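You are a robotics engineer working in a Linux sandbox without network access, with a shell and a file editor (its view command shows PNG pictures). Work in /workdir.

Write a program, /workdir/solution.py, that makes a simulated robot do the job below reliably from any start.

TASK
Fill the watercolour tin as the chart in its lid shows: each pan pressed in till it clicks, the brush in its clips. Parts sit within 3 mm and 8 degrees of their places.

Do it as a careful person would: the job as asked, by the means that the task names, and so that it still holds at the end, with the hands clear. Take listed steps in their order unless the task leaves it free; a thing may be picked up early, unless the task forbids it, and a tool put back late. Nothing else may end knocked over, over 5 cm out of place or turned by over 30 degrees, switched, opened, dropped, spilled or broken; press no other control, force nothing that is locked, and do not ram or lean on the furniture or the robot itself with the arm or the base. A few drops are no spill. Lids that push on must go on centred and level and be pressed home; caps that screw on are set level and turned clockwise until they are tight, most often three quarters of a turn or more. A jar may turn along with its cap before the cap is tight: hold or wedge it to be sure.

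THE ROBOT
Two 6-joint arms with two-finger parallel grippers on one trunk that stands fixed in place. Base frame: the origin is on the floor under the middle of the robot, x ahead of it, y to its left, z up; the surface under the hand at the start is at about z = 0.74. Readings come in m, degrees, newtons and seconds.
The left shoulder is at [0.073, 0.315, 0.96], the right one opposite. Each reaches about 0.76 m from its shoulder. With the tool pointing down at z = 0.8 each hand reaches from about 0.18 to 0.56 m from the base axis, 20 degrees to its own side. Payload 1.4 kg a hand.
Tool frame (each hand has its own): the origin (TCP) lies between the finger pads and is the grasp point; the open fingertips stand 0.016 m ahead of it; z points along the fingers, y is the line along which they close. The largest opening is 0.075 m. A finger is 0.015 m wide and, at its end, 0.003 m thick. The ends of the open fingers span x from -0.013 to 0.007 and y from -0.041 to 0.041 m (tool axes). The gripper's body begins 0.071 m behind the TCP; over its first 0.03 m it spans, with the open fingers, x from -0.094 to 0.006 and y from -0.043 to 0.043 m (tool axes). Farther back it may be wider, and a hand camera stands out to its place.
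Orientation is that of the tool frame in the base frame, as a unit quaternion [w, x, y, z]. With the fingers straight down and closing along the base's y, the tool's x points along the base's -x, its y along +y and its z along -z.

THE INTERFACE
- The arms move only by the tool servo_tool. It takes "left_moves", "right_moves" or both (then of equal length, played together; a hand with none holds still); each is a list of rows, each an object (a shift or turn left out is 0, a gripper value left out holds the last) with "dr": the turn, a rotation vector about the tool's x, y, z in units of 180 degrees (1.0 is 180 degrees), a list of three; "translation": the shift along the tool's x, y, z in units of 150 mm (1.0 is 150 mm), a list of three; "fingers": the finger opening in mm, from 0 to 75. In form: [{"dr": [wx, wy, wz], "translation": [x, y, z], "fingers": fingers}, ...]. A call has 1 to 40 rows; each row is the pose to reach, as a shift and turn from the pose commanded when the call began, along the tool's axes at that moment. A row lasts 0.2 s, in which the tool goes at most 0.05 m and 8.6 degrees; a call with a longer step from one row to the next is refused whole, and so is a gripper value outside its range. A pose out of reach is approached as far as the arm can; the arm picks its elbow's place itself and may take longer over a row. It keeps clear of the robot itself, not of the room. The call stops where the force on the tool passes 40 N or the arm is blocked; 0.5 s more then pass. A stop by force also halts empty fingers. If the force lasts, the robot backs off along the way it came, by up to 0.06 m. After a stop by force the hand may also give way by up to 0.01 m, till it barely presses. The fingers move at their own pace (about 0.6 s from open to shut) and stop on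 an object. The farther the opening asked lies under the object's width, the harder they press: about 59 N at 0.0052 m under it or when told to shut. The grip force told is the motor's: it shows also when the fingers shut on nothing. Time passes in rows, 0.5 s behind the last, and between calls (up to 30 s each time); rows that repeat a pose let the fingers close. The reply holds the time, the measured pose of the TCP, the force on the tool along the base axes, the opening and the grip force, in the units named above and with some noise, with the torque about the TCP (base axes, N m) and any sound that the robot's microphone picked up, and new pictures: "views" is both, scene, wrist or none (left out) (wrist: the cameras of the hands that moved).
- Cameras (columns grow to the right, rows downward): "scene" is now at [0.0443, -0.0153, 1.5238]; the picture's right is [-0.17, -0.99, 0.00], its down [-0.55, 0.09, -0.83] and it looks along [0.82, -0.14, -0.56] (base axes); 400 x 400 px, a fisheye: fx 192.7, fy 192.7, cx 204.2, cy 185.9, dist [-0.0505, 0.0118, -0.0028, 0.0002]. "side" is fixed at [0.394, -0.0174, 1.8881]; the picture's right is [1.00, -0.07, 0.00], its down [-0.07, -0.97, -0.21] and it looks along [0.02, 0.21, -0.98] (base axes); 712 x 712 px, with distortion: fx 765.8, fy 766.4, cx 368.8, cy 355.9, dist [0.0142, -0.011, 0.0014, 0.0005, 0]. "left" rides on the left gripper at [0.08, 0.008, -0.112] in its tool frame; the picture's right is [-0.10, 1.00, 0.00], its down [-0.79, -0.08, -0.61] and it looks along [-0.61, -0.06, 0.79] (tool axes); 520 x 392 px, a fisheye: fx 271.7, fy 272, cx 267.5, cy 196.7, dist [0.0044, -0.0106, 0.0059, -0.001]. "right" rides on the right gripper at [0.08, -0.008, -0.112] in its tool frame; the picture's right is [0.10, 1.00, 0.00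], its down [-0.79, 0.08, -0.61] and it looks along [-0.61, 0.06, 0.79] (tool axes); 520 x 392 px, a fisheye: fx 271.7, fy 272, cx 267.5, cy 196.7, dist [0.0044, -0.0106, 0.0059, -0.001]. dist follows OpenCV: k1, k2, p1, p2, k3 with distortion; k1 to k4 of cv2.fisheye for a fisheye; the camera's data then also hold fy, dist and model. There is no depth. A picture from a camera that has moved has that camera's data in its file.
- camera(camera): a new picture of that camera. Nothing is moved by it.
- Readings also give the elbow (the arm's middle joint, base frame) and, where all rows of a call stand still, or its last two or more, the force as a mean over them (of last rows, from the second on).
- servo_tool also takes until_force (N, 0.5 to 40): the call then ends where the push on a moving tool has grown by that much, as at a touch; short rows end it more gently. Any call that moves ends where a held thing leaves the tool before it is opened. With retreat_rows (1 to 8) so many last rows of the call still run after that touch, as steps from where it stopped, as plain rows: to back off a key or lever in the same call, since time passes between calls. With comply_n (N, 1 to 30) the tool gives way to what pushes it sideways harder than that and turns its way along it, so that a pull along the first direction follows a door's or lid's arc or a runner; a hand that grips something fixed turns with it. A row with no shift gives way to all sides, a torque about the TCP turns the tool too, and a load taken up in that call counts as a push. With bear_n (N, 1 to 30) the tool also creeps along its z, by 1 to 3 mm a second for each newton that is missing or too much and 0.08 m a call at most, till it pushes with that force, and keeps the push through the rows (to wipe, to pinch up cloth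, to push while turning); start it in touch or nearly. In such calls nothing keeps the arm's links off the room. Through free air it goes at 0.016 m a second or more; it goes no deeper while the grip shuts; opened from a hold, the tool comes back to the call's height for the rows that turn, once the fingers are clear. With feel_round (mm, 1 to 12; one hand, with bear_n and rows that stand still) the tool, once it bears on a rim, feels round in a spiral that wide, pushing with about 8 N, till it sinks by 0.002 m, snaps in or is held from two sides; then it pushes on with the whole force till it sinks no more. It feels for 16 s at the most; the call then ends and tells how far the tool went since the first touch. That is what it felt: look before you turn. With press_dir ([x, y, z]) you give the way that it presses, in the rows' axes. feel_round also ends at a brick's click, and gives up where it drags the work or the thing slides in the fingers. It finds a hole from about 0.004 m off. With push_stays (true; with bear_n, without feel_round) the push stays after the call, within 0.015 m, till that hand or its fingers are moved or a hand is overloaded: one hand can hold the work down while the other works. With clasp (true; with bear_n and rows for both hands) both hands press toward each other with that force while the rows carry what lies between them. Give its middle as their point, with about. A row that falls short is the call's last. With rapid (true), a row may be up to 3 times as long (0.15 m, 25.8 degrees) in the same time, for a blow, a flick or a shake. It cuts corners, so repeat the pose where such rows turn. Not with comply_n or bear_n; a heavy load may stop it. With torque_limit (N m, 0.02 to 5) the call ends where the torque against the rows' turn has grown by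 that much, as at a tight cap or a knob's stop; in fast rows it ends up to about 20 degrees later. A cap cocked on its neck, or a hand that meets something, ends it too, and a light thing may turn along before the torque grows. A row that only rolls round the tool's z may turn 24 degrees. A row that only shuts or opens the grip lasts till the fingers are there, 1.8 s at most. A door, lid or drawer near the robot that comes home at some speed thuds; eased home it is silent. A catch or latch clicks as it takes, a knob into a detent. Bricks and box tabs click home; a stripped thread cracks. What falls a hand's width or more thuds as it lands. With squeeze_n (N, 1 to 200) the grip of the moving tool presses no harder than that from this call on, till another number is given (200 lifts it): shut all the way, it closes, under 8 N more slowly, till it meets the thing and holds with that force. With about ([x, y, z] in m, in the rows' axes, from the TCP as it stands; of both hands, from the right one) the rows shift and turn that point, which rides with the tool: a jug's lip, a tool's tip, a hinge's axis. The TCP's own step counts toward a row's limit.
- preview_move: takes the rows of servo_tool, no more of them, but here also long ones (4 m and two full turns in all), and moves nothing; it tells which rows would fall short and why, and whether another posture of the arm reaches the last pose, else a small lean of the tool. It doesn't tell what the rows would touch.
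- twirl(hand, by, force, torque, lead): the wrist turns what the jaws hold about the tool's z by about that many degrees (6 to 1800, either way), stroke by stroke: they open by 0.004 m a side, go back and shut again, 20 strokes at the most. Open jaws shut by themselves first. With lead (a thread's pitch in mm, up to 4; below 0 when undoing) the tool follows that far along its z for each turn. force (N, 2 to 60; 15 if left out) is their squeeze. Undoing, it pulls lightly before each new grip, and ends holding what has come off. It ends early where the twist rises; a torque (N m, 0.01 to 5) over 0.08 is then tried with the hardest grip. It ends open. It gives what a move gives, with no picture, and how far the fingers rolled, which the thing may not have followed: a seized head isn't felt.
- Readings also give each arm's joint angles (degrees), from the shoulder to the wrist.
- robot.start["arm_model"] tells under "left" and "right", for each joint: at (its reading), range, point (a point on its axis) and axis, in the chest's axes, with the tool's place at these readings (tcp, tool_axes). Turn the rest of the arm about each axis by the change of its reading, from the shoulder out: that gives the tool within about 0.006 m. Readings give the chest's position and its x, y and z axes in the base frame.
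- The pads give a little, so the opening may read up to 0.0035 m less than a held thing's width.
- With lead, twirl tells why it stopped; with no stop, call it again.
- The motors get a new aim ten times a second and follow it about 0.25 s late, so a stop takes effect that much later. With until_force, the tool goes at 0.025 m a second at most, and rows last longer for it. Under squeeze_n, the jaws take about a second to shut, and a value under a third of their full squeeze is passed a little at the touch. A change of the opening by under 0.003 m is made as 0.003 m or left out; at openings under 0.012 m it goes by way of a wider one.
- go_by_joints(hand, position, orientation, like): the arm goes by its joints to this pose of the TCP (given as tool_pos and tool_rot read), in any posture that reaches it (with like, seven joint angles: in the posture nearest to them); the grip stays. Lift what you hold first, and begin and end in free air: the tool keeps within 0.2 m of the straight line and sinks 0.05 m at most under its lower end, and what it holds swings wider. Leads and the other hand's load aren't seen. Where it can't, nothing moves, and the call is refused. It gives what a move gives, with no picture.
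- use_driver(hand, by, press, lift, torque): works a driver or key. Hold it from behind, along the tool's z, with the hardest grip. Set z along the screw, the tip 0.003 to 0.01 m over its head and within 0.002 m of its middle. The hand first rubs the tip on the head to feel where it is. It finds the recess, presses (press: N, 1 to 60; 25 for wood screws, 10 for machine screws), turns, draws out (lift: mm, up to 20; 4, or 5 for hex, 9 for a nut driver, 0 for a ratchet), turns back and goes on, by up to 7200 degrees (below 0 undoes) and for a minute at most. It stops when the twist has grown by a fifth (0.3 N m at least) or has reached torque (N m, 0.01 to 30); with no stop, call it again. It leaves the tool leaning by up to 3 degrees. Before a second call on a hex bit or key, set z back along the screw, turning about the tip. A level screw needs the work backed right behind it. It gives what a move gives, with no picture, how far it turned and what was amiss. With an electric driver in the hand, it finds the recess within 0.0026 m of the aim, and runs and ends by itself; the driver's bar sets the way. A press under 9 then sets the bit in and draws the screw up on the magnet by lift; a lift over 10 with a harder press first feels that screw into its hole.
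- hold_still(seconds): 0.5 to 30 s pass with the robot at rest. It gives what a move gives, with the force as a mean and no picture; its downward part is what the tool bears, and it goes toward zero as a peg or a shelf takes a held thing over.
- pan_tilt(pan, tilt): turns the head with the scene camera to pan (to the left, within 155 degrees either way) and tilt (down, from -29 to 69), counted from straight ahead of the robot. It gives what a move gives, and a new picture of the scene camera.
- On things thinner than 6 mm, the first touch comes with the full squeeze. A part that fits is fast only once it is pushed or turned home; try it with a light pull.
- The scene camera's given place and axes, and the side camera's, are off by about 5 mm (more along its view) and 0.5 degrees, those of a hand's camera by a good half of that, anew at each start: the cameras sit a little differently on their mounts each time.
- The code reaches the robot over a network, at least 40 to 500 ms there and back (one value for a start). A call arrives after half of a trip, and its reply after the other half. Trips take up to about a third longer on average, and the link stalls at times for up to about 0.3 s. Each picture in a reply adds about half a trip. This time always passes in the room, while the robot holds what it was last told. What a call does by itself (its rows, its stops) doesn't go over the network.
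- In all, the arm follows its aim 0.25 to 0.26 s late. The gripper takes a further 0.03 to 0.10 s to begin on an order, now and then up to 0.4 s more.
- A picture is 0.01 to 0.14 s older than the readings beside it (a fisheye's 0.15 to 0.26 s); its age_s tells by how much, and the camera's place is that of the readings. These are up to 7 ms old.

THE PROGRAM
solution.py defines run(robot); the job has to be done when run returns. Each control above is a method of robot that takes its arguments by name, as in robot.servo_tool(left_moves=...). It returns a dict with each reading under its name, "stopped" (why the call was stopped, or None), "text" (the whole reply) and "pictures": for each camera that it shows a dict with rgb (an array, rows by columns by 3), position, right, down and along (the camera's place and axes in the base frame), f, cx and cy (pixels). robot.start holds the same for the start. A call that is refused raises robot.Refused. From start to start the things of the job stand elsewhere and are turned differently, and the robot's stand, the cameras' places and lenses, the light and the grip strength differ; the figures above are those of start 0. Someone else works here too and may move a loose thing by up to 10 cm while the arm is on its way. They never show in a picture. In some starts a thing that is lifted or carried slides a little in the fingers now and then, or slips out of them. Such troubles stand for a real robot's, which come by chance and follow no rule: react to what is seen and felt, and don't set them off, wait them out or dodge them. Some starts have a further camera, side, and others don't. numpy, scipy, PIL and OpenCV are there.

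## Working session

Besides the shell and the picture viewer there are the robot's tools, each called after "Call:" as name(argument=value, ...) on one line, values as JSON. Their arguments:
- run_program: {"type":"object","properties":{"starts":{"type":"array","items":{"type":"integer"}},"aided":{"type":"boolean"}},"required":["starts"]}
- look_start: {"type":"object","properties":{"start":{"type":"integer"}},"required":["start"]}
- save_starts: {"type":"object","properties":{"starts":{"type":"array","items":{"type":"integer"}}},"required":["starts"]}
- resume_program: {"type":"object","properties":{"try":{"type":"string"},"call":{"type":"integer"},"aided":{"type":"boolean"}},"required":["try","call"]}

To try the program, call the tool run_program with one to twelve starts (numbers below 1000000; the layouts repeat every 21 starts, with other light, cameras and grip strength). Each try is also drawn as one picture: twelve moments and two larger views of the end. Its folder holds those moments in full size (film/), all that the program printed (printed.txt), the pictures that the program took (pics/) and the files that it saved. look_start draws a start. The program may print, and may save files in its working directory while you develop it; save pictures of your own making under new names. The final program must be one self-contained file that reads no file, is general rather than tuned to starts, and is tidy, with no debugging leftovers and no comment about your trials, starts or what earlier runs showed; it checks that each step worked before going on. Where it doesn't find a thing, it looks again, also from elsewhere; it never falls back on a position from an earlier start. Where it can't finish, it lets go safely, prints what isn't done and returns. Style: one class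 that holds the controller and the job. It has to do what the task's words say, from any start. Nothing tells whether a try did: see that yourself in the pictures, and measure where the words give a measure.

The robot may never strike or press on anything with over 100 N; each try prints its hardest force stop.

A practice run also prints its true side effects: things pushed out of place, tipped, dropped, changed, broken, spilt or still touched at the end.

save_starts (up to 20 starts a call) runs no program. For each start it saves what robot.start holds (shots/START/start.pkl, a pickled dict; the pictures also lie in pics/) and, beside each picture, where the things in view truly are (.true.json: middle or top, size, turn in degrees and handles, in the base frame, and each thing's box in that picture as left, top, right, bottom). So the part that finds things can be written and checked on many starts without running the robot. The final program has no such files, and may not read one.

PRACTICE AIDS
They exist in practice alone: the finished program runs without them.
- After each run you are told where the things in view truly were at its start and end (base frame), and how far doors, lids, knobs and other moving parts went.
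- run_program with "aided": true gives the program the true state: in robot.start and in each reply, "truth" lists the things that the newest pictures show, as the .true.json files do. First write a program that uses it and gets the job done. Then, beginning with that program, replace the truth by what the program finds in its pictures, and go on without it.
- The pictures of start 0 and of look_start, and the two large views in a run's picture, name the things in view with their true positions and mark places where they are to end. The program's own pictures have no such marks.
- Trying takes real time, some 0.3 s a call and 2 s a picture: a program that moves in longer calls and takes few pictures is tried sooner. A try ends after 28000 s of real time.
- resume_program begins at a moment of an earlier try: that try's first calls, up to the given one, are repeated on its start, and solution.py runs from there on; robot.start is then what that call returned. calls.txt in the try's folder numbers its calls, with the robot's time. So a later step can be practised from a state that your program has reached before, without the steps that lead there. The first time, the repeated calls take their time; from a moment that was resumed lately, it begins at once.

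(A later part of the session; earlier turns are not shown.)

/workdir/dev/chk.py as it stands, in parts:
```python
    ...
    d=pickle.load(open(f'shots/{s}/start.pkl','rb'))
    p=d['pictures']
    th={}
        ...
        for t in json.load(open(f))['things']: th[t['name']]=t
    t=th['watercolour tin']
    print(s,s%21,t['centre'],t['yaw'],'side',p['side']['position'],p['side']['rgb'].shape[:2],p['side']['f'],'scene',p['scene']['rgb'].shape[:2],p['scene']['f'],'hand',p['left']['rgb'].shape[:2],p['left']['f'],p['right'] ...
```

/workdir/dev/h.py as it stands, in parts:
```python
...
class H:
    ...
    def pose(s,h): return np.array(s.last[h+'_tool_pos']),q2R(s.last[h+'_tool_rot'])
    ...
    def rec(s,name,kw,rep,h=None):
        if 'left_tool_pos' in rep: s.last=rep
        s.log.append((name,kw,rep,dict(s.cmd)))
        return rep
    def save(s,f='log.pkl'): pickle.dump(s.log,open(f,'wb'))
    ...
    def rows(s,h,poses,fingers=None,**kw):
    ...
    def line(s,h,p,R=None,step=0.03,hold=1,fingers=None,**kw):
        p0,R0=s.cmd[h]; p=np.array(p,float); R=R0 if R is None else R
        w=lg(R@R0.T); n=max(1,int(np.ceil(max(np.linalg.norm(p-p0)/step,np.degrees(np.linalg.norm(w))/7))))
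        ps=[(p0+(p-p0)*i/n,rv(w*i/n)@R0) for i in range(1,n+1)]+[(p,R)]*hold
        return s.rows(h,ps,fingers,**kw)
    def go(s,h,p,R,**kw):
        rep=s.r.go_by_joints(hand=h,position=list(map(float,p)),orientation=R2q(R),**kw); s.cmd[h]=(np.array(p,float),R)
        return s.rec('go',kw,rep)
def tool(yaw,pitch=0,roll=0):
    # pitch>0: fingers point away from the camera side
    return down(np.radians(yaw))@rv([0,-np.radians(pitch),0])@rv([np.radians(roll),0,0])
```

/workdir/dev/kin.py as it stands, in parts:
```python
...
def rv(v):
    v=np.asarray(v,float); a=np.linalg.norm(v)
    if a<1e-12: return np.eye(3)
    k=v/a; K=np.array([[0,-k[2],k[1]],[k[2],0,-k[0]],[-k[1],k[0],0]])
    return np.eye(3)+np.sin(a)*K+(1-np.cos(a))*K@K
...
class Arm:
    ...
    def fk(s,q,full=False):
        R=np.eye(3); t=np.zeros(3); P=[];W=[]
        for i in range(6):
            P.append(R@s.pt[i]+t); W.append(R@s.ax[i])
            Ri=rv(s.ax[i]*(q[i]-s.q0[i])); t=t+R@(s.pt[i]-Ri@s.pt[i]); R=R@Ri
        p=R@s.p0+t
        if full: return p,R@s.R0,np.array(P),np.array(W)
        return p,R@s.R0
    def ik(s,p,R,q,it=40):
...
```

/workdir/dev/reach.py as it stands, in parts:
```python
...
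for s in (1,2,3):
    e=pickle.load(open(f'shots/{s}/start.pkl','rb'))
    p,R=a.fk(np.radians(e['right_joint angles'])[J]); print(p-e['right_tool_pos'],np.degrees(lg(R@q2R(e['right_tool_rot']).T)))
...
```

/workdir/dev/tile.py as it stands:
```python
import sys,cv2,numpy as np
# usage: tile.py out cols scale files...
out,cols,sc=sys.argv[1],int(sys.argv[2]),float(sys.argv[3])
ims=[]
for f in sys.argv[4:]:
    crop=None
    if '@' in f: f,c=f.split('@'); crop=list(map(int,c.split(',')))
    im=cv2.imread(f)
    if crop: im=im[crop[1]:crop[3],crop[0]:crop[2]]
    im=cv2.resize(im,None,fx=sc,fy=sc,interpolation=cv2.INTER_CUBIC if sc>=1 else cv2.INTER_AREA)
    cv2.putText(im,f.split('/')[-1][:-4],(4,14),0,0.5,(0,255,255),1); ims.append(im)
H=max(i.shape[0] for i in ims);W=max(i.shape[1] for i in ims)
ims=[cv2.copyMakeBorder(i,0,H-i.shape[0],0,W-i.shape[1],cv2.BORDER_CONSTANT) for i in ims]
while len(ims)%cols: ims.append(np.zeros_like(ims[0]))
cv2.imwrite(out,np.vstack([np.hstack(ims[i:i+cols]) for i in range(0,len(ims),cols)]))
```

View /workdir/dev/t.png

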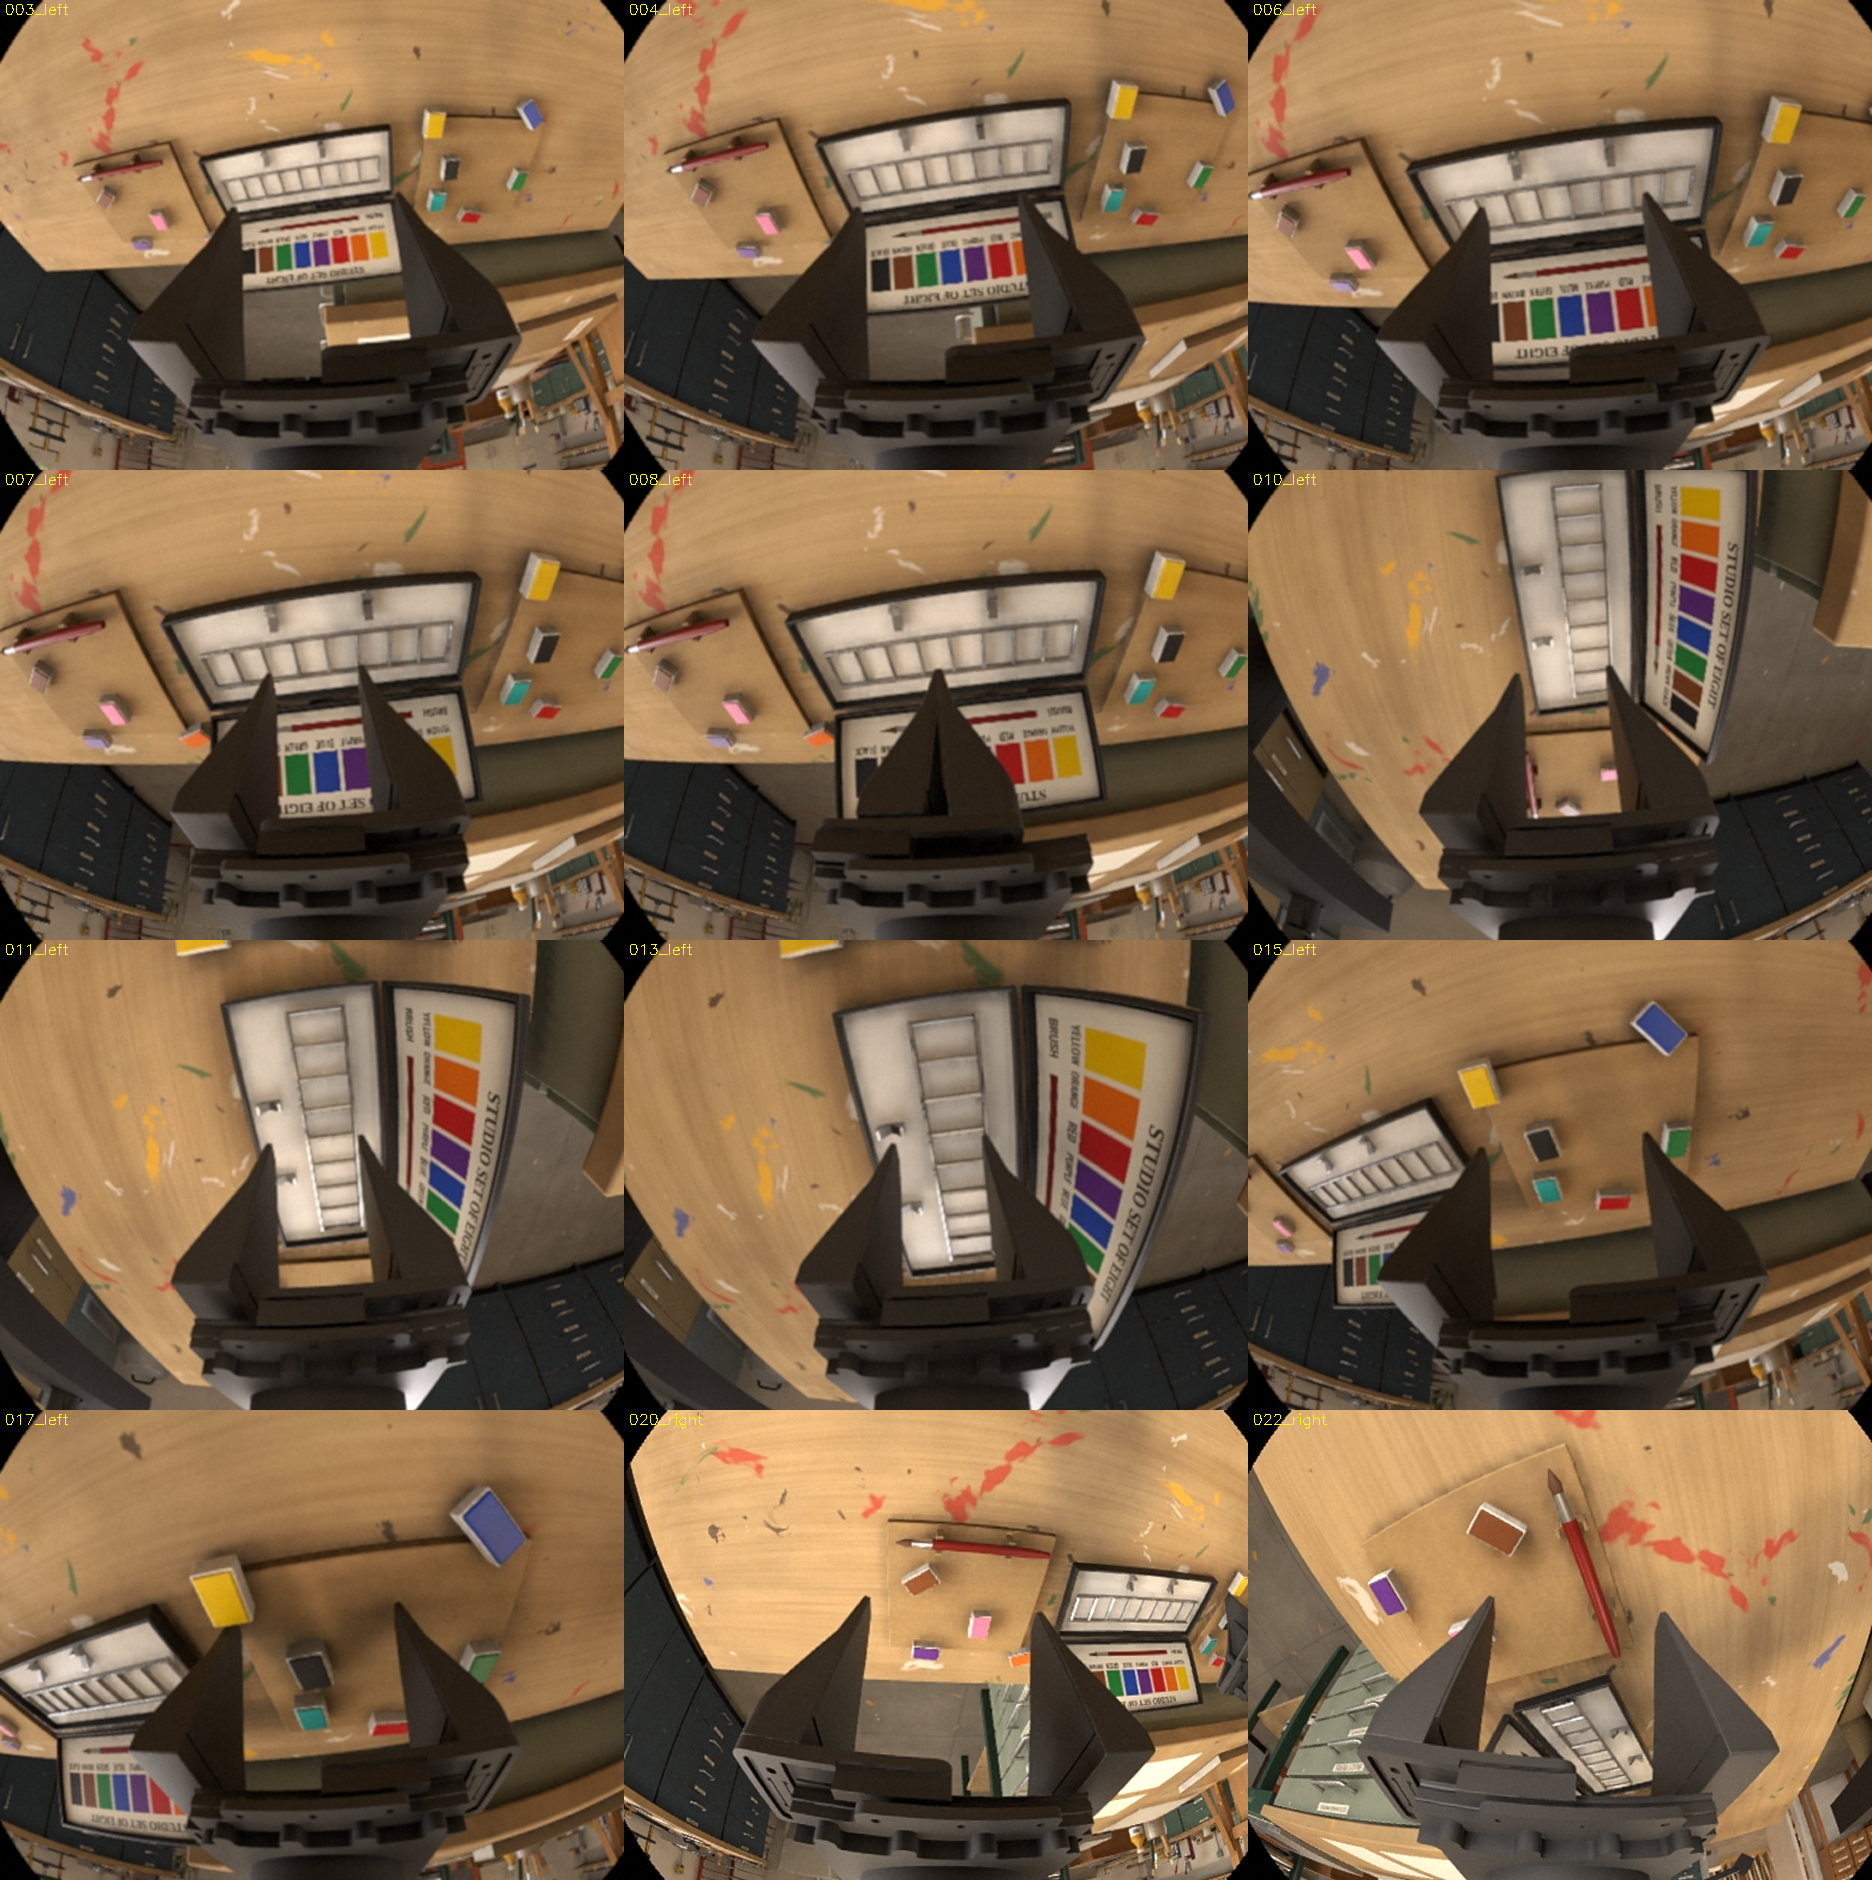

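View /workdir/runs/004_start0/film.png

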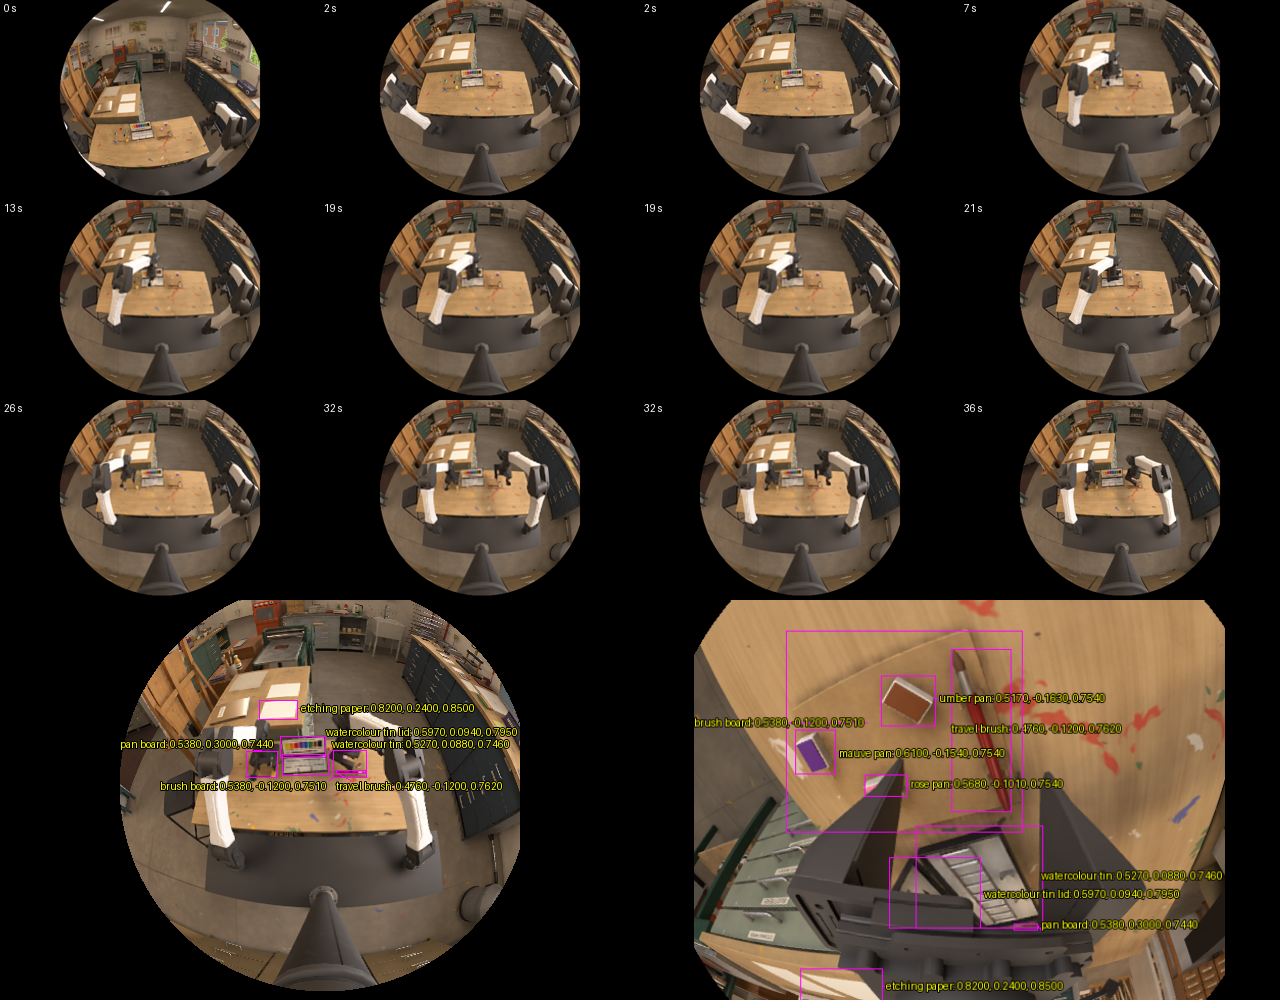

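```bash
cd /workdir && P=runs/004_start0/pics; python3 dev/tile.py dev/t.png 2 3.5 $P/013_left.png@170,30,400,300 $P/007_left.png@130,70,410,230 $P/022_right.png@90,20,340,230  $P/017_left.png@150,50,450,290
```

```text
(no output)
```

View /workdir/dev/t.png

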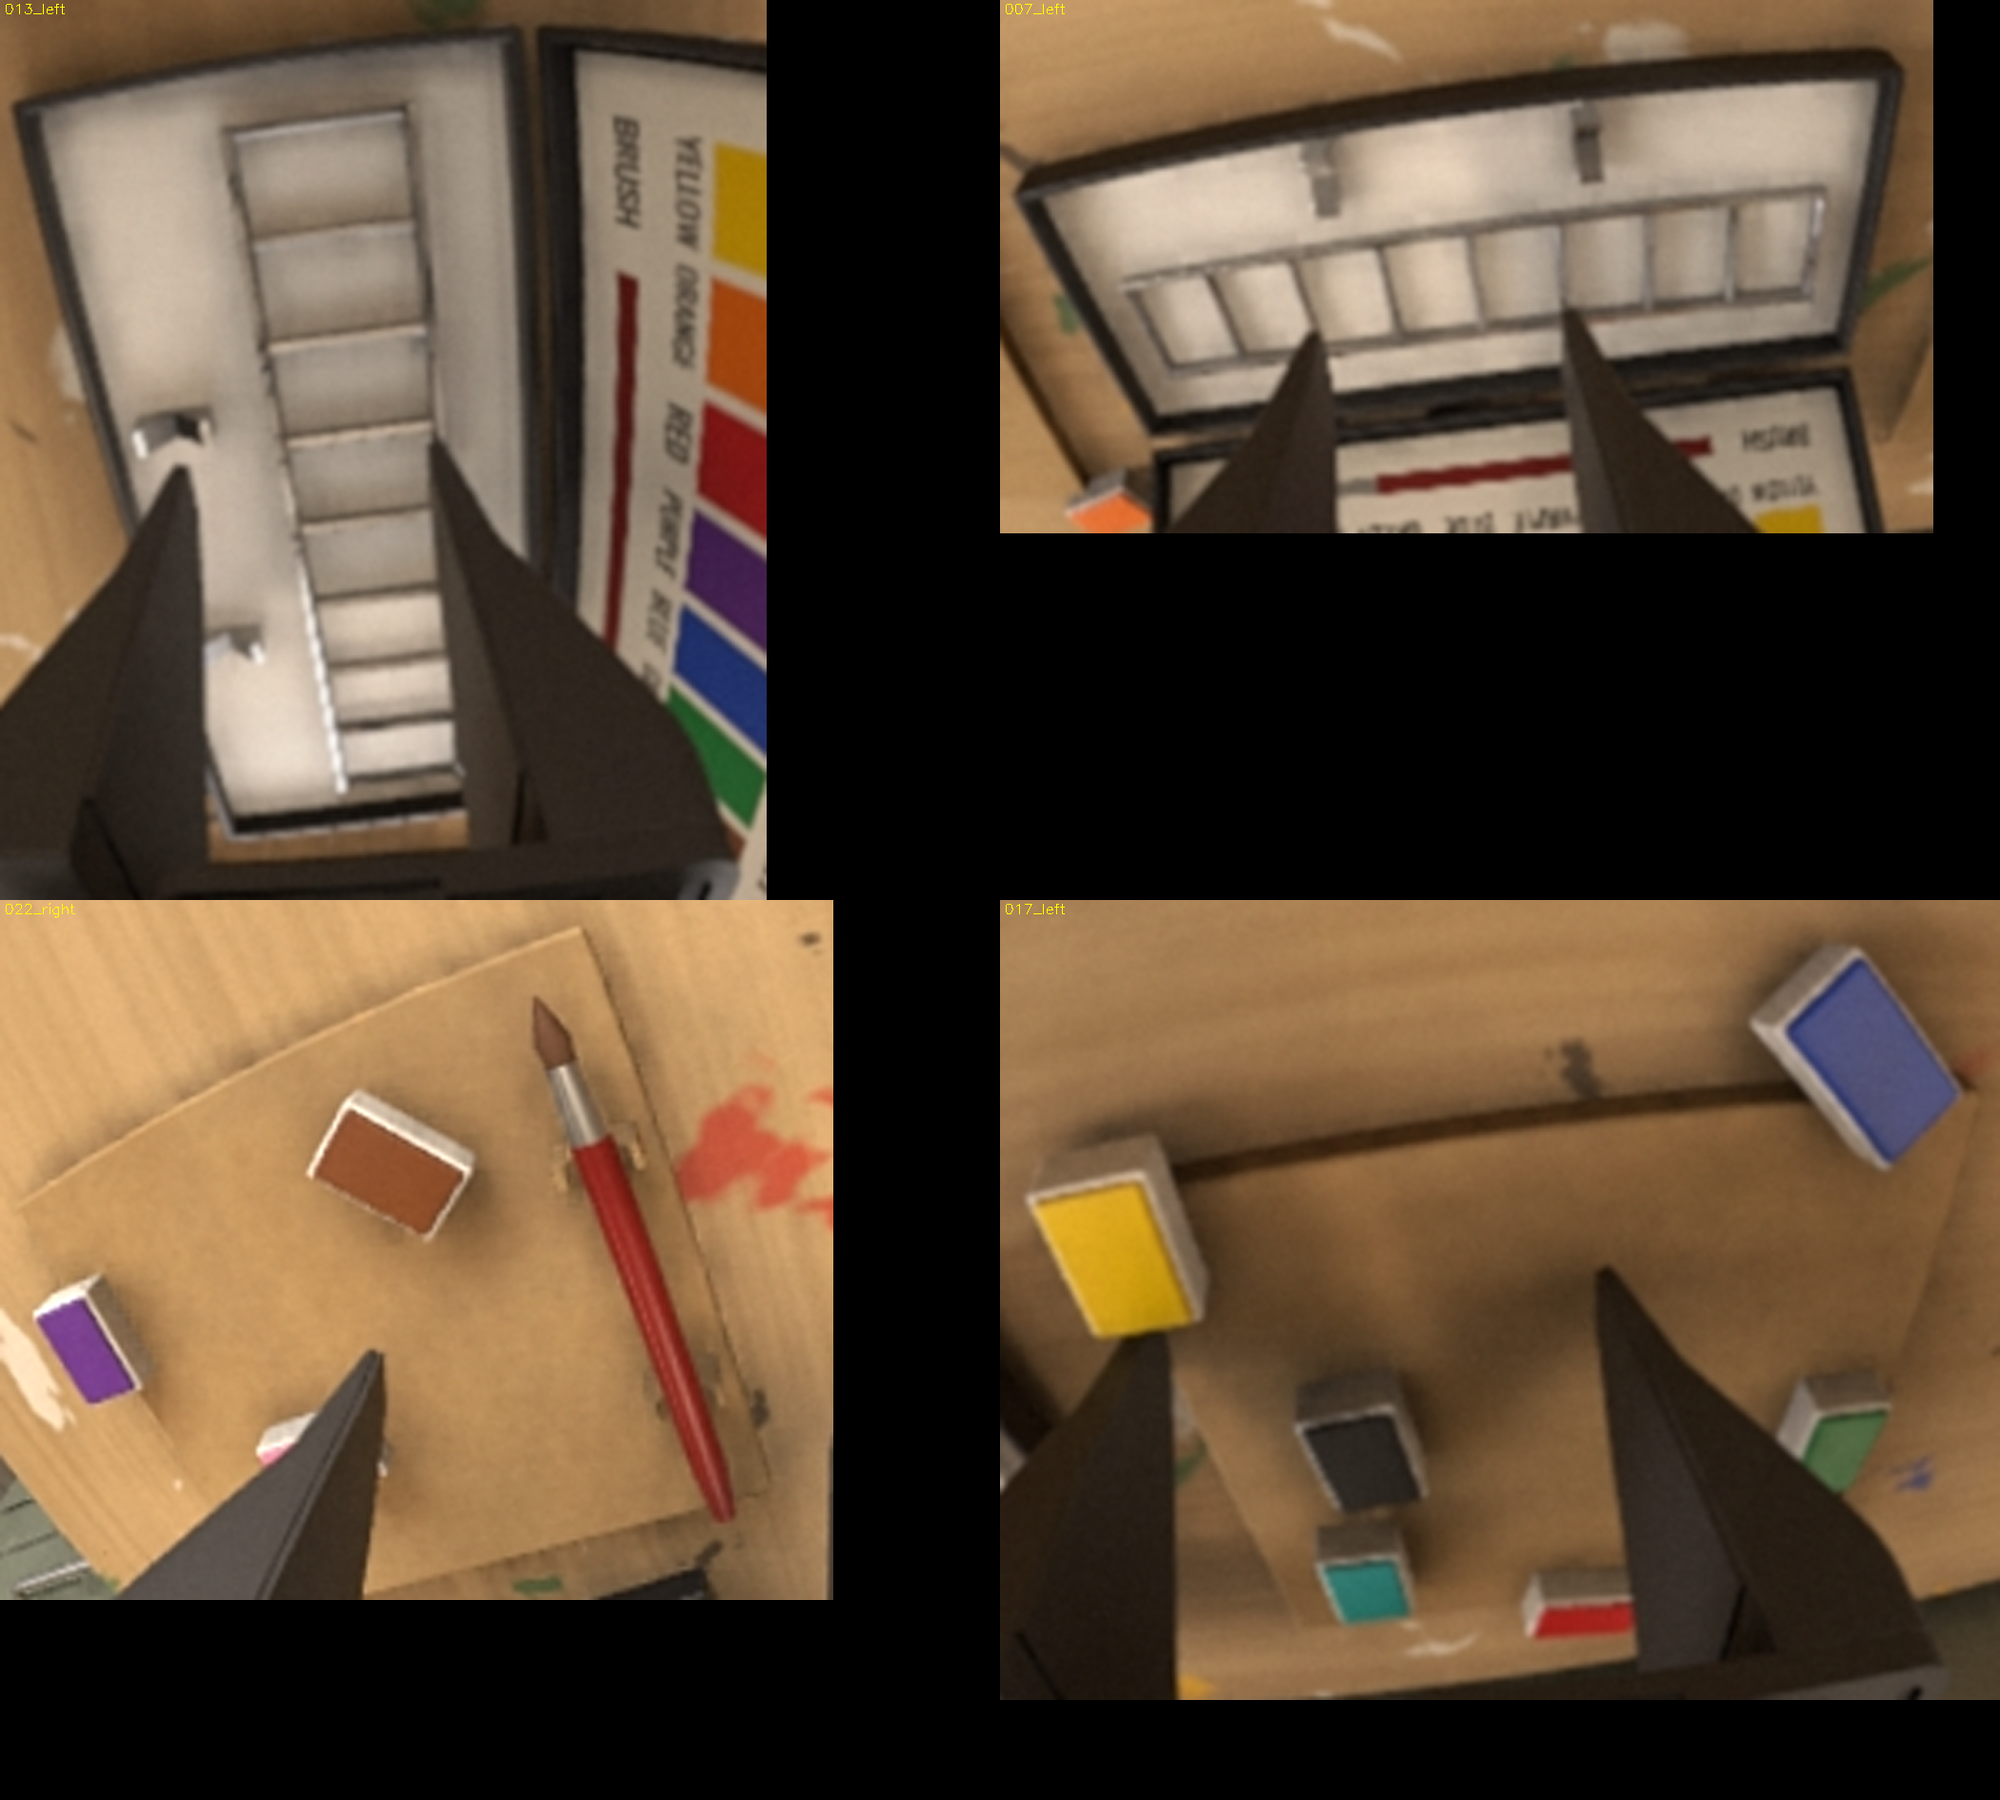

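```bash
cd /workdir && cat > dev/cam.py <<'E'
import numpy as np,cv2,json,glob,pickle
from kin import *
class Cam:
    def __init__(s,p):
        s.rgb=p['rgb']; s.pos=np.array(p['position'],float)
        U,_,V=np.linalg.svd(np.array([p['right'],p['down'],p['along']],float).T); s.R=U@V
        s.f=np.array([p['f'],p.get('fy',p['f'])]); s.c=np.array([p['cx'],p['cy']]); s.k=np.array(p.get('dist',[0]*5)); s.fish=p.get('model')=='fisheye'
    def pc(s,X):
        r=np.hypot(X[...,0],X[...,1])+1e-12
        if s.fish:
            t=np.arctan2(r,X[...,2]); t2=t*t; k=s.k
            d=t*(1+t2*(k[0]+t2*(k[1]+t2*(k[2]+t2*k[3]))))
            return X[...,:2]*(d/r)[...,None]*s.f+s.c
        x=X[...,0]/X[...,2];y=X[...,1]/X[...,2]; r2=x*x+y*y;k=s.k
        a=1+r2*(k[0]+r2*(k[1]+r2*k[4]))
        return np.stack([x*a+2*k[2]*x*y+k[3]*(r2+2*x*x),y*a+k[2]*(r2+2*y*y)+2*k[3]*x*y],-1)*s.f+s.c
    def proj(s,X): return s.pc((np.asarray(X,float)-s.pos)@s.R)
    def rayc(s,uv):
        m=(np.asarray(uv,float)-s.c)/s.f; d=np.hypot(m[...,0],m[...,1])+1e-12; t=d.copy();k=s.k
        for _ in range(8):
            t2=t*t; t=d/(1+t2*(k[0]+t2*(k[1]+t2*(k[2]+t2*k[3]))))
        return np.concatenate([m*(np.sin(t)/d)[...,None],np.cos(t)[...,None]],-1)
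    def sample(s,X):
        uv=s.proj(X).astype(np.float32); return cv2.remap(s.rgb,uv[...,0],uv[...,1],cv2.INTER_CUBIC)
def truth(s):
    th={}
    for f in sorted(glob.glob(f'/workdir/shots/{s}/pics/*.true.json')):
        for t in json.load(open(f))['things']: th[t['name']]=t
    return th
def Rz(a): return rv([0,0,a])
E
cat > dev/rect.py <<'E'
import sys,os; sys.path.insert(0,'dev')
from cam import *
res=0.00025
xs=np.arange(-0.115,0.115,res); ys=np.arange(0.06,-0.06,-res)
X,Y=np.meshgrid(xs,ys)
acc=[];acl=[]
ref=None
for s in sorted(map(int,os.listdir('shots'))):
    if s%21 in (2,10,12,14,17): continue
    d=pickle.load(open(f'shots/{s}/start.pkl','rb')); c=Cam(d['pictures']['side']); t=truth(s)['watercolour tin']
    R=Rz(np.radians(t['yaw'])); o=np.array(t['centre']); o[2]=0.74
    im=c.sample(np.stack([X,Y,0*X+0.005],-1)@R.T+o)
    g=cv2.GaussianBlur(im[...,2].astype(np.float32),(0,0),3)
    if ref is None:
        ref=cv2.GaussianBlur((((abs(X)<0.101)&(abs(Y)<0.044))*1.+0.4*((abs(X)>0.103)|(abs(Y)>0.046))).astype(np.float32),(0,0),3)
    M=np.eye(2,3,dtype=np.float32)
    try:
        M[:,2]=np.array(cv2.minMaxLoc(cv2.matchTemplate(cv2.copyMakeBorder(g,60,60,60,60,cv2.BORDER_REPLICATE),ref[40:],cv2.TM_CCOEFF_NORMED)[40:160])[3])-60
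        cc,M=cv2.findTransformECC(ref,g,M,cv2.MOTION_EUCLIDEAN)
    except Exception as e: print(s,'fail'); continue
    print(s,round(cc,2),(M[:,2]*res*1e3).round(1),end='; ')
    if cc>0.6: acc.append(cv2.warpAffine(im,M,im.shape[1::-1],flags=cv2.WARP_INVERSE_MAP|cv2.INTER_LINEAR))
a=np.median(acc,0).astype(np.uint8); a=cv2.resize(a,None,fx=1.5,fy=1.5)
for x in range(-110,111,10): cv2.putText(a,str(x),(int((x+115)*6)-10,12),0,0.4,(0,255,255)); cv2.line(a,(int((x+115)*6),14),(int((x+115)*6),24),(0,255,255))
for y in range(-50,51,10): cv2.putText(a,str(y),(0,int((60-y)*6)+4),0,0.4,(0,255,255)); cv2.line(a,(30,int((60-y)*6)),(40,int((60-y)*6)),(0,255,255))
cv2.imwrite('dev/t.png',a[...,::-1])
E
python3 dev/rect.py
```

```text
0 0.85 [-5.3  3. ]; 1 0.8 [ 2.1 -1.5]; 3 0.81 [2.8 1.2]; 4 0.79 [0.5 0.8]; 5 0.88 [5.1 2.9]; 6 0.82 [ 0.3 -1.2]; 7 0.73 [-15.2   8. ]; 8 0.81 [-1.2 -1.5]; 9 0.78 [ 1.  -5.3]; 11 0.69 [ 5.6 -2.1]; 13 0.69 [0.1 5.8]; 15 0.87 [-0.4  4.5]; 16 0.78 [-4.7  4.6]; 18 0.7 [-4.  10.5]; 19 0.86 [5.5 4.5]; 20 0.88 [0.4 4.5]; 21 0.83 [ 0.5 -0.9]; 22 0.78 [-1.9 -1.2]; 26 0.67 [-0.9  4. ]; 34 0.78 [-1.2 -3.3]; 42 0.84 [-0.6 -3.2]; 47 0.86 [-9.1  2.8]; 55 0.77 [-2.9  2. ]; 100 0.78 [1.3 8.6]; 102 0.83 [3.2 4.4]; 103 0.69 [-0.2  1.8]; 104 0.74 [-2.4  2.8]; 105 0.89 [ 0.8 -3.6]; 106 0.61 [0.8 7.3]; 1000 0.77 [ -0.9 -10. ]; 1002 0.7 [1.  5.3]; 1003 0.68 [6.6 4.1]; 
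```

View /workdir/dev/t.png

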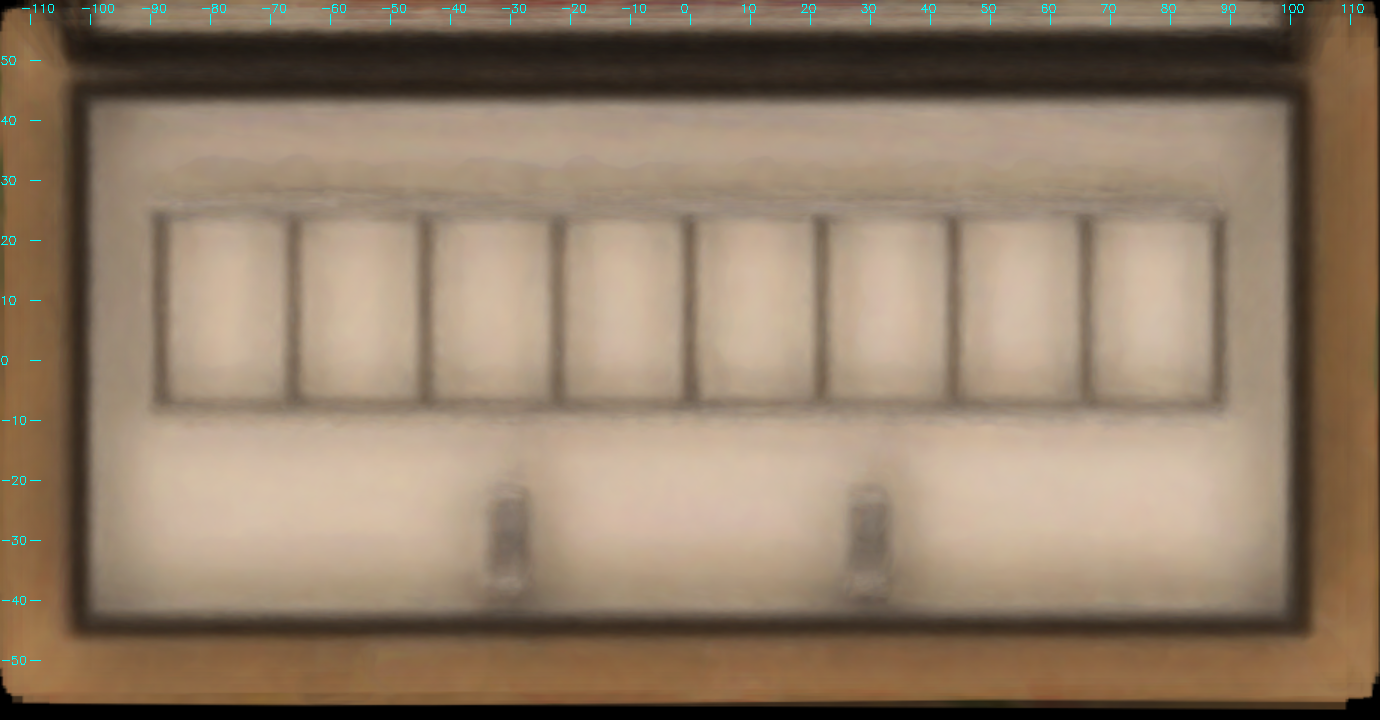

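```bash
cd /workdir && cat >> dev/h.py <<'E'
def _qrows(s,h,qs,fingers=None,**kw):
    a=s.arm[h]; s.qc=getattr(s,'qc',{}); s.qc[h]=np.array(qs[-1])
    rep=s.rows(h,[a.fk(q) for q in qs],fingers,**kw); rep['qc']=np.array(qs); rep['h']=h
    return rep
def _qm(s,h):
    p,R=s.pose(h); return s.arm[h].ik(p,R,s.q(h))[0]
def _qgo(s,h,p,R,**kw):
    a=s.arm[h]; best=None
    for r in (-1.5,0,1.5):
        q,e=a.ik(np.array(p,float),R,np.r_[s.q(h)[0],1.0,1.0,1.0,1.57,r],100)
        if e<1e-4: best=q
    assert best is not None,('unreachable',p)
    return s.qto(h,best,**kw)
def _qto(s,h,q,hold=1,**kw):
    q0=s.qc[h]; n=max(1,int(np.ceil(np.degrees(np.abs(q-q0)@np.array([1,1,1,1,1,1.]))/8)))
    while n>38:
        s.qrows(h,[q0+(q-q0)*i/n for i in range(1,31)]); q0=s.qc[h]; n-=30
    return s.qrows(h,[q0+(q-q0)*i/n for i in range(1,n+1)]+[q]*hold,**kw)
def _home(s,h,p,R):
    s.go(h,p,R); s.qc=getattr(s,'qc',{}); s.qc[h]=s.arm[h].ik(np.array(p,float),R,s.q(h))[0]
def _sq(s,h,tag=''):
    L=s.last
    print(len(s.log)-1,tag,'t=%.1f'%L['time'],'q-qc',np.degrees(s.qm(h)-s.qc[h]).round(2),'dp',((s.pose(h)[0]-s.cmd[h][0])*1e3).round(1),'F',L[h+'_contact_force'],L['stopped'] or '',[k for k in L if 'reach' in k or 'sound' in k] or '')
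H.qrows=_qrows;H.qm=_qm;H.qgo=_qgo;H.qto=_qto;H.home=_home;H.sq=_sq
E
cat > solution.py <<'E'
import sys,os,time
sys.path.insert(0,'/workdir/dev')
from h import *
np.set_printoptions(suppress=True,linewidth=200)
def run(robot):
    g=H(robot)
    t0=time.time()
    try:
        h='left'
        g.home(h,[0.42,0.17,0.90],tool(0,10)); g.sq(h)
        q0=g.qc[h].copy(); d=np.radians([1,-1,-1,1,1,1.])
        g.qto(h,q0+4*d); g.sq(h,'+4')
        for t in (0.5,0.5,1,2,4,8):
            g.rec('hold',None,robot.hold_still(seconds=t)); g.sq(h,'hold')
        g.qto(h,q0); g.sq(h,'0')
        for t in (0.5,0.5,1,2,4,8):
            g.rec('hold',None,robot.hold_still(seconds=t)); g.sq(h,'hold')
        for k in range(1,13):
            g.qrows(h,[q0+0.3*k*d]); g.sq(h,'step %.1f'%(0.3*k))
        for k in range(11,-1,-1):
            g.qrows(h,[q0+0.3*k*d]); g.sq(h,'step %.1f'%(0.3*k))
        for n in (1,2,4,8):
            g.qrows(h,[q0]*n); g.sq(h,'same %d'%n)
        for amp in (0.5,1,1.5):
            g.qto(h,q0+4*d); g.qto(h,q0); g.sq(h,'0')
            g.qrows(h,[q0+amp*d*s for s in (1,-1,1,-1,1,-1,.7,-.7,.4,-.4,0)]); g.sq(h,'dither %.1f'%amp)
        for (p,y,pi) in [([0.48,0.09,0.83],5,0),([0.50,0.14,0.80],-85,0),([0.51,0.09,0.785],-85,0),([0.51,0.03,0.79],-85,10),([0.49,0.1,0.83],-45,10),([0.5,0.1,0.80],-15,20),([0.49,0.09,0.86],45,10),([0.5,0.09,0.86],85,5),([0.51,0.12,0.80],90,0),([0.51,0.07,0.79],90,-10),([0.48,0.12,0.88],90,0)]:
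            try: g.qgo(h,p,tool(y,pi),fingers=45,hold=3,views='wrist'); g.sq(h,'view')
            except AssertionError as e: print(e)
        g.qgo(h,[0.35,0.35,0.95],tool(0,10))
        h='right'
        g.home(h,[0.42,-0.05,0.92],tool(10,10)); g.sq(h)
        for (p,y,pi) in [([0.48,0.05,0.85],25,20),([0.49,0.04,0.82],75,20),([0.5,0.06,0.79],95,20),([0.5,0.1,0.79],95,30),([0.46,0.04,0.82],5,20),([0.44,0.0,0.88],-30,15)]:
            try: g.qgo(h,p,tool(y,pi),fingers=45,hold=3,views='wrist'); g.sq(h,'view')
            except AssertionError as e: print(e)
    finally:
        g.save(); print('real',time.time()-t0)
E
```

```text
(no output)
```

Call:
run_program(starts=[21])

```text
start 21: the program ran to its end; ended at 143 s after 69 calls; force stops 0; side effects: none; picture: runs/005_start21/film.png
truly, at the start (base frame, m): watercolour tin middle [0.527, 0.088, 0.746], turned -85.0 degrees; travel brush middle [0.476, -0.12, 0.762], turned -90.0 degrees; gamboge pan middle [0.467, 0.23, 0.754], turned -91.0 degrees; cadmium pan middle [0.622, -0.039, 0.746], turned 25.0 degrees; crimson pan middle [0.606, 0.304, 0.754], turned 168.0 degrees; mauve pan middle [0.61, -0.154, 0.754], turned -4.0 degrees; cobalt pan middle [0.453, 0.346, 0.751], turned 128.0 degrees; viridian pan middle [0.546, 0.358, 0.754], turned 85.0 degrees; umber pan middle [0.517, -0.163, 0.754], turned 36.0 degrees; lampblack pan middle [0.525, 0.258, 0.754], turned -85.0 degrees; pan board middle [0.538, 0.3, 0.744], turned -90.0 degrees; turquoise pan middle [0.575, 0.25, 0.754], turned -90.0 degrees; watercolour tin lid middle [0.597, 0.094, 0.795], turned to 112.0 degrees (shut 0.0, open 112.0); brush board middle [0.538, -0.12, 0.751], turned -90.0 degrees; rose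 pan middle [0.568, -0.101, 0.754], turned -90.0 degrees
truly, at the end (base frame, m): watercolour tin middle [0.527, 0.088, 0.746], turned -85.0 degrees; travel brush middle [0.476, -0.12, 0.762], turned -90.0 degrees; gamboge pan middle [0.467, 0.23, 0.754], turned -91.0 degrees; cadmium pan middle [0.622, -0.039, 0.746], turned 25.0 degrees; crimson pan middle [0.606, 0.304, 0.754], turned 168.0 degrees; mauve pan middle [0.61, -0.154, 0.754], turned -4.0 degrees; cobalt pan middle [0.453, 0.346, 0.751], turned 128.0 degrees; viridian pan middle [0.546, 0.358, 0.754], turned 85.0 degrees; umber pan middle [0.517, -0.163, 0.754], turned 36.0 degrees; lampblack pan middle [0.525, 0.258, 0.754], turned -85.0 degrees; brush board middle [0.538, -0.12, 0.751], turned -90.0 degrees; rose pan middle [0.568, -0.101, 0.754], turned -90.0 degrees; watercolour tin lid middle [0.597, 0.094, 0.795], turned to 112.0 degrees (shut 0.0, open 112.0); pan board middle [0.538, 0.3, 0.744], turned -90.0 degrees; turquoise pan middle [0.575, 0.25, 0.754], turned -90.0 degrees
truly, parts that move: watercolour tin lid turns from 0 (shut) to 112 (open) degrees: 112 at the start, 112 to 112 on the way, 112 at the end
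3 q-qc [ 0.38 -1.26 -0.97  1.41  1.1   0.49] dp [ 0.3  0.2 12.1] F [0.1, -0.1, 1.5]  
43 same 8 t=67.5 q-qc [ 0.4  -1.26 -0.86  1.3   1.11  0.51] dp [ 0.2  0.1 11.6] F [0.1, -0.4, 2.1]  
45 0 t=70.7 q-qc [ 0.35 -1.42 -0.31  0.96  0.87  0.71] dp [-1.  -0.  10.3] F [0.7, -0.3, 2.0]  
46 dither 0.5 t=73.4 q-qc [ 0.28 -1.11 -0.24  0.62  0.69  0.43] dp [-0.3 -0.1  8. ] F [-1.5, -0.8, 0.1]  
48 0 t=76.8 q-qc [ 0.52 -1.64 -0.37  0.95  1.11  0.74] dp [-0.7 -0.6 11.9] F [-0.6, -1.7, 2.1]  
49 dither 1.0 t=79.6 q-qc [ 0.01 -0.97 -0.34  0.76  0.45  0.19] dp [-0.1  1.2  7.6] F [-0.5, 0.6, 0.0]  
51 0 t=82.8 q-qc [ 0.21 -1.53 -0.55  1.07  0.91  0.45] dp [ 0.1  0.9 12. ] F [0.3, -0.1, 1.5]  
52 dither 1.5 t=85.6 q-qc [ 0.04 -0.78 -0.16  0.64  0.47 -0.01] dp [-0.7  1.4  5.6] F [-0.6, -0.2, 0.9]  
53 view t=90.0 q-qc [-0.45 -1.86  1.93 -1.72  1.06 -0.76] dp [5.5 5.5 5.9] F [-5.9, 4.4, -0.8]  
54 view t=94.4 q-qc [-0.38  2.16 -1.28  1.45  0.98  0.97] dp [ -3.6   7.7 -10.5] F [5.3, -2.5, -0.1]  
55 view t=97.0 q-qc [-0.31 -1.33  0.74 -0.79  0.84 -0.37] dp [6.  2.7 8.4] F [-7.5, 4.6, 0.7]  
56 view t=99.1 q-qc [-0.24 -2.21  2.21  0.56  1.21 -0.55] dp [-1.2  7.9 10. ] F [-6.9, 4.9, 0.8]  
57 view t=103.3 q-qc [ 0.54  2.57 -1.46  1.66 -1.03 -0.62] dp [ -8.   -3.9 -14. ] F [5.6, -2.6, -0.7]  
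58 view t=106.8 q-qc [ 0.5   2.12 -0.59  0.99 -0.97 -0.68] dp [ -9.   -3.  -14.9] F [5.1, -2.7, -1.4]  
59 view t=111.4 q-qc [ 0.35 -1.59  1.23 -1.18 -1.19 -1.12] dp [-1.5 -6.1  7.6] F [-6.7, 3.5, -0.4]  
60 view t=114.1 q-qc [ 0.38 -1.41  0.8  -1.02  0.87 -0.77] dp [ 1.8 -1.7  7.6] F [-3.5, 2.2, -1.2]  
61 view t=116.5 q-qc [ 0.45 -1.66 -0.21  0.71  0.94 -0.2 ] dp [ 1.7 -1.7 13.5] F [0.5, -0.4, 2.2]  
62 view t=118.4 q-qc [-0.37 -1.78 -0.35  1.17  0.95 -0.57] dp [ 4.1  4.6 14.9] F [0.5, 0.7, 2.0]  
63 view t=120.9 q-qc [ 0.49  2.22 -1.53 -0.64 -1.13  0.82] dp [ 4.6 -8.9 -9. ] F [4.7, -2.8, 0.1]  
65  t=128.8 q-qc [ 0.79 -1.44  1.54  0.14 -1.51 -2.45] dp [-10.7   3.2   3.9] F [-4.4, -3.3, -1.3]  
66 view t=132.0 q-qc [-0.34 -1.52  0.56  1.79 -0.77  0.95] dp [-5.  -4.6  9.8] F [-5.6, -5.3, -0.9]  
67 view t=135.2 q-qc [ 0.43 -1.62  0.61 -0.18  0.88  1.03] dp [-0.1  2.6 11.9] F [-5.7, -4.2, -0.5]  
('unreachable', [0.5, 0.06, 0.79])
('unreachable', [0.5, 0.1, 0.79])
68 view t=140.0 q-qc [-0.47  2.    0.09  0.52 -0.94 -1.  ] dp [ -4.9  -7.1 -18.3] F [3.9, 2.6, -0.6]  
69 view t=143.0 q-qc [ 0.54  1.92  1.26 -1.57 -0.82 -0.91] dp [ -6.2   3.7 -21. ] F [1.3, 1.9, -1.4]  
real 70.81151938438416
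```

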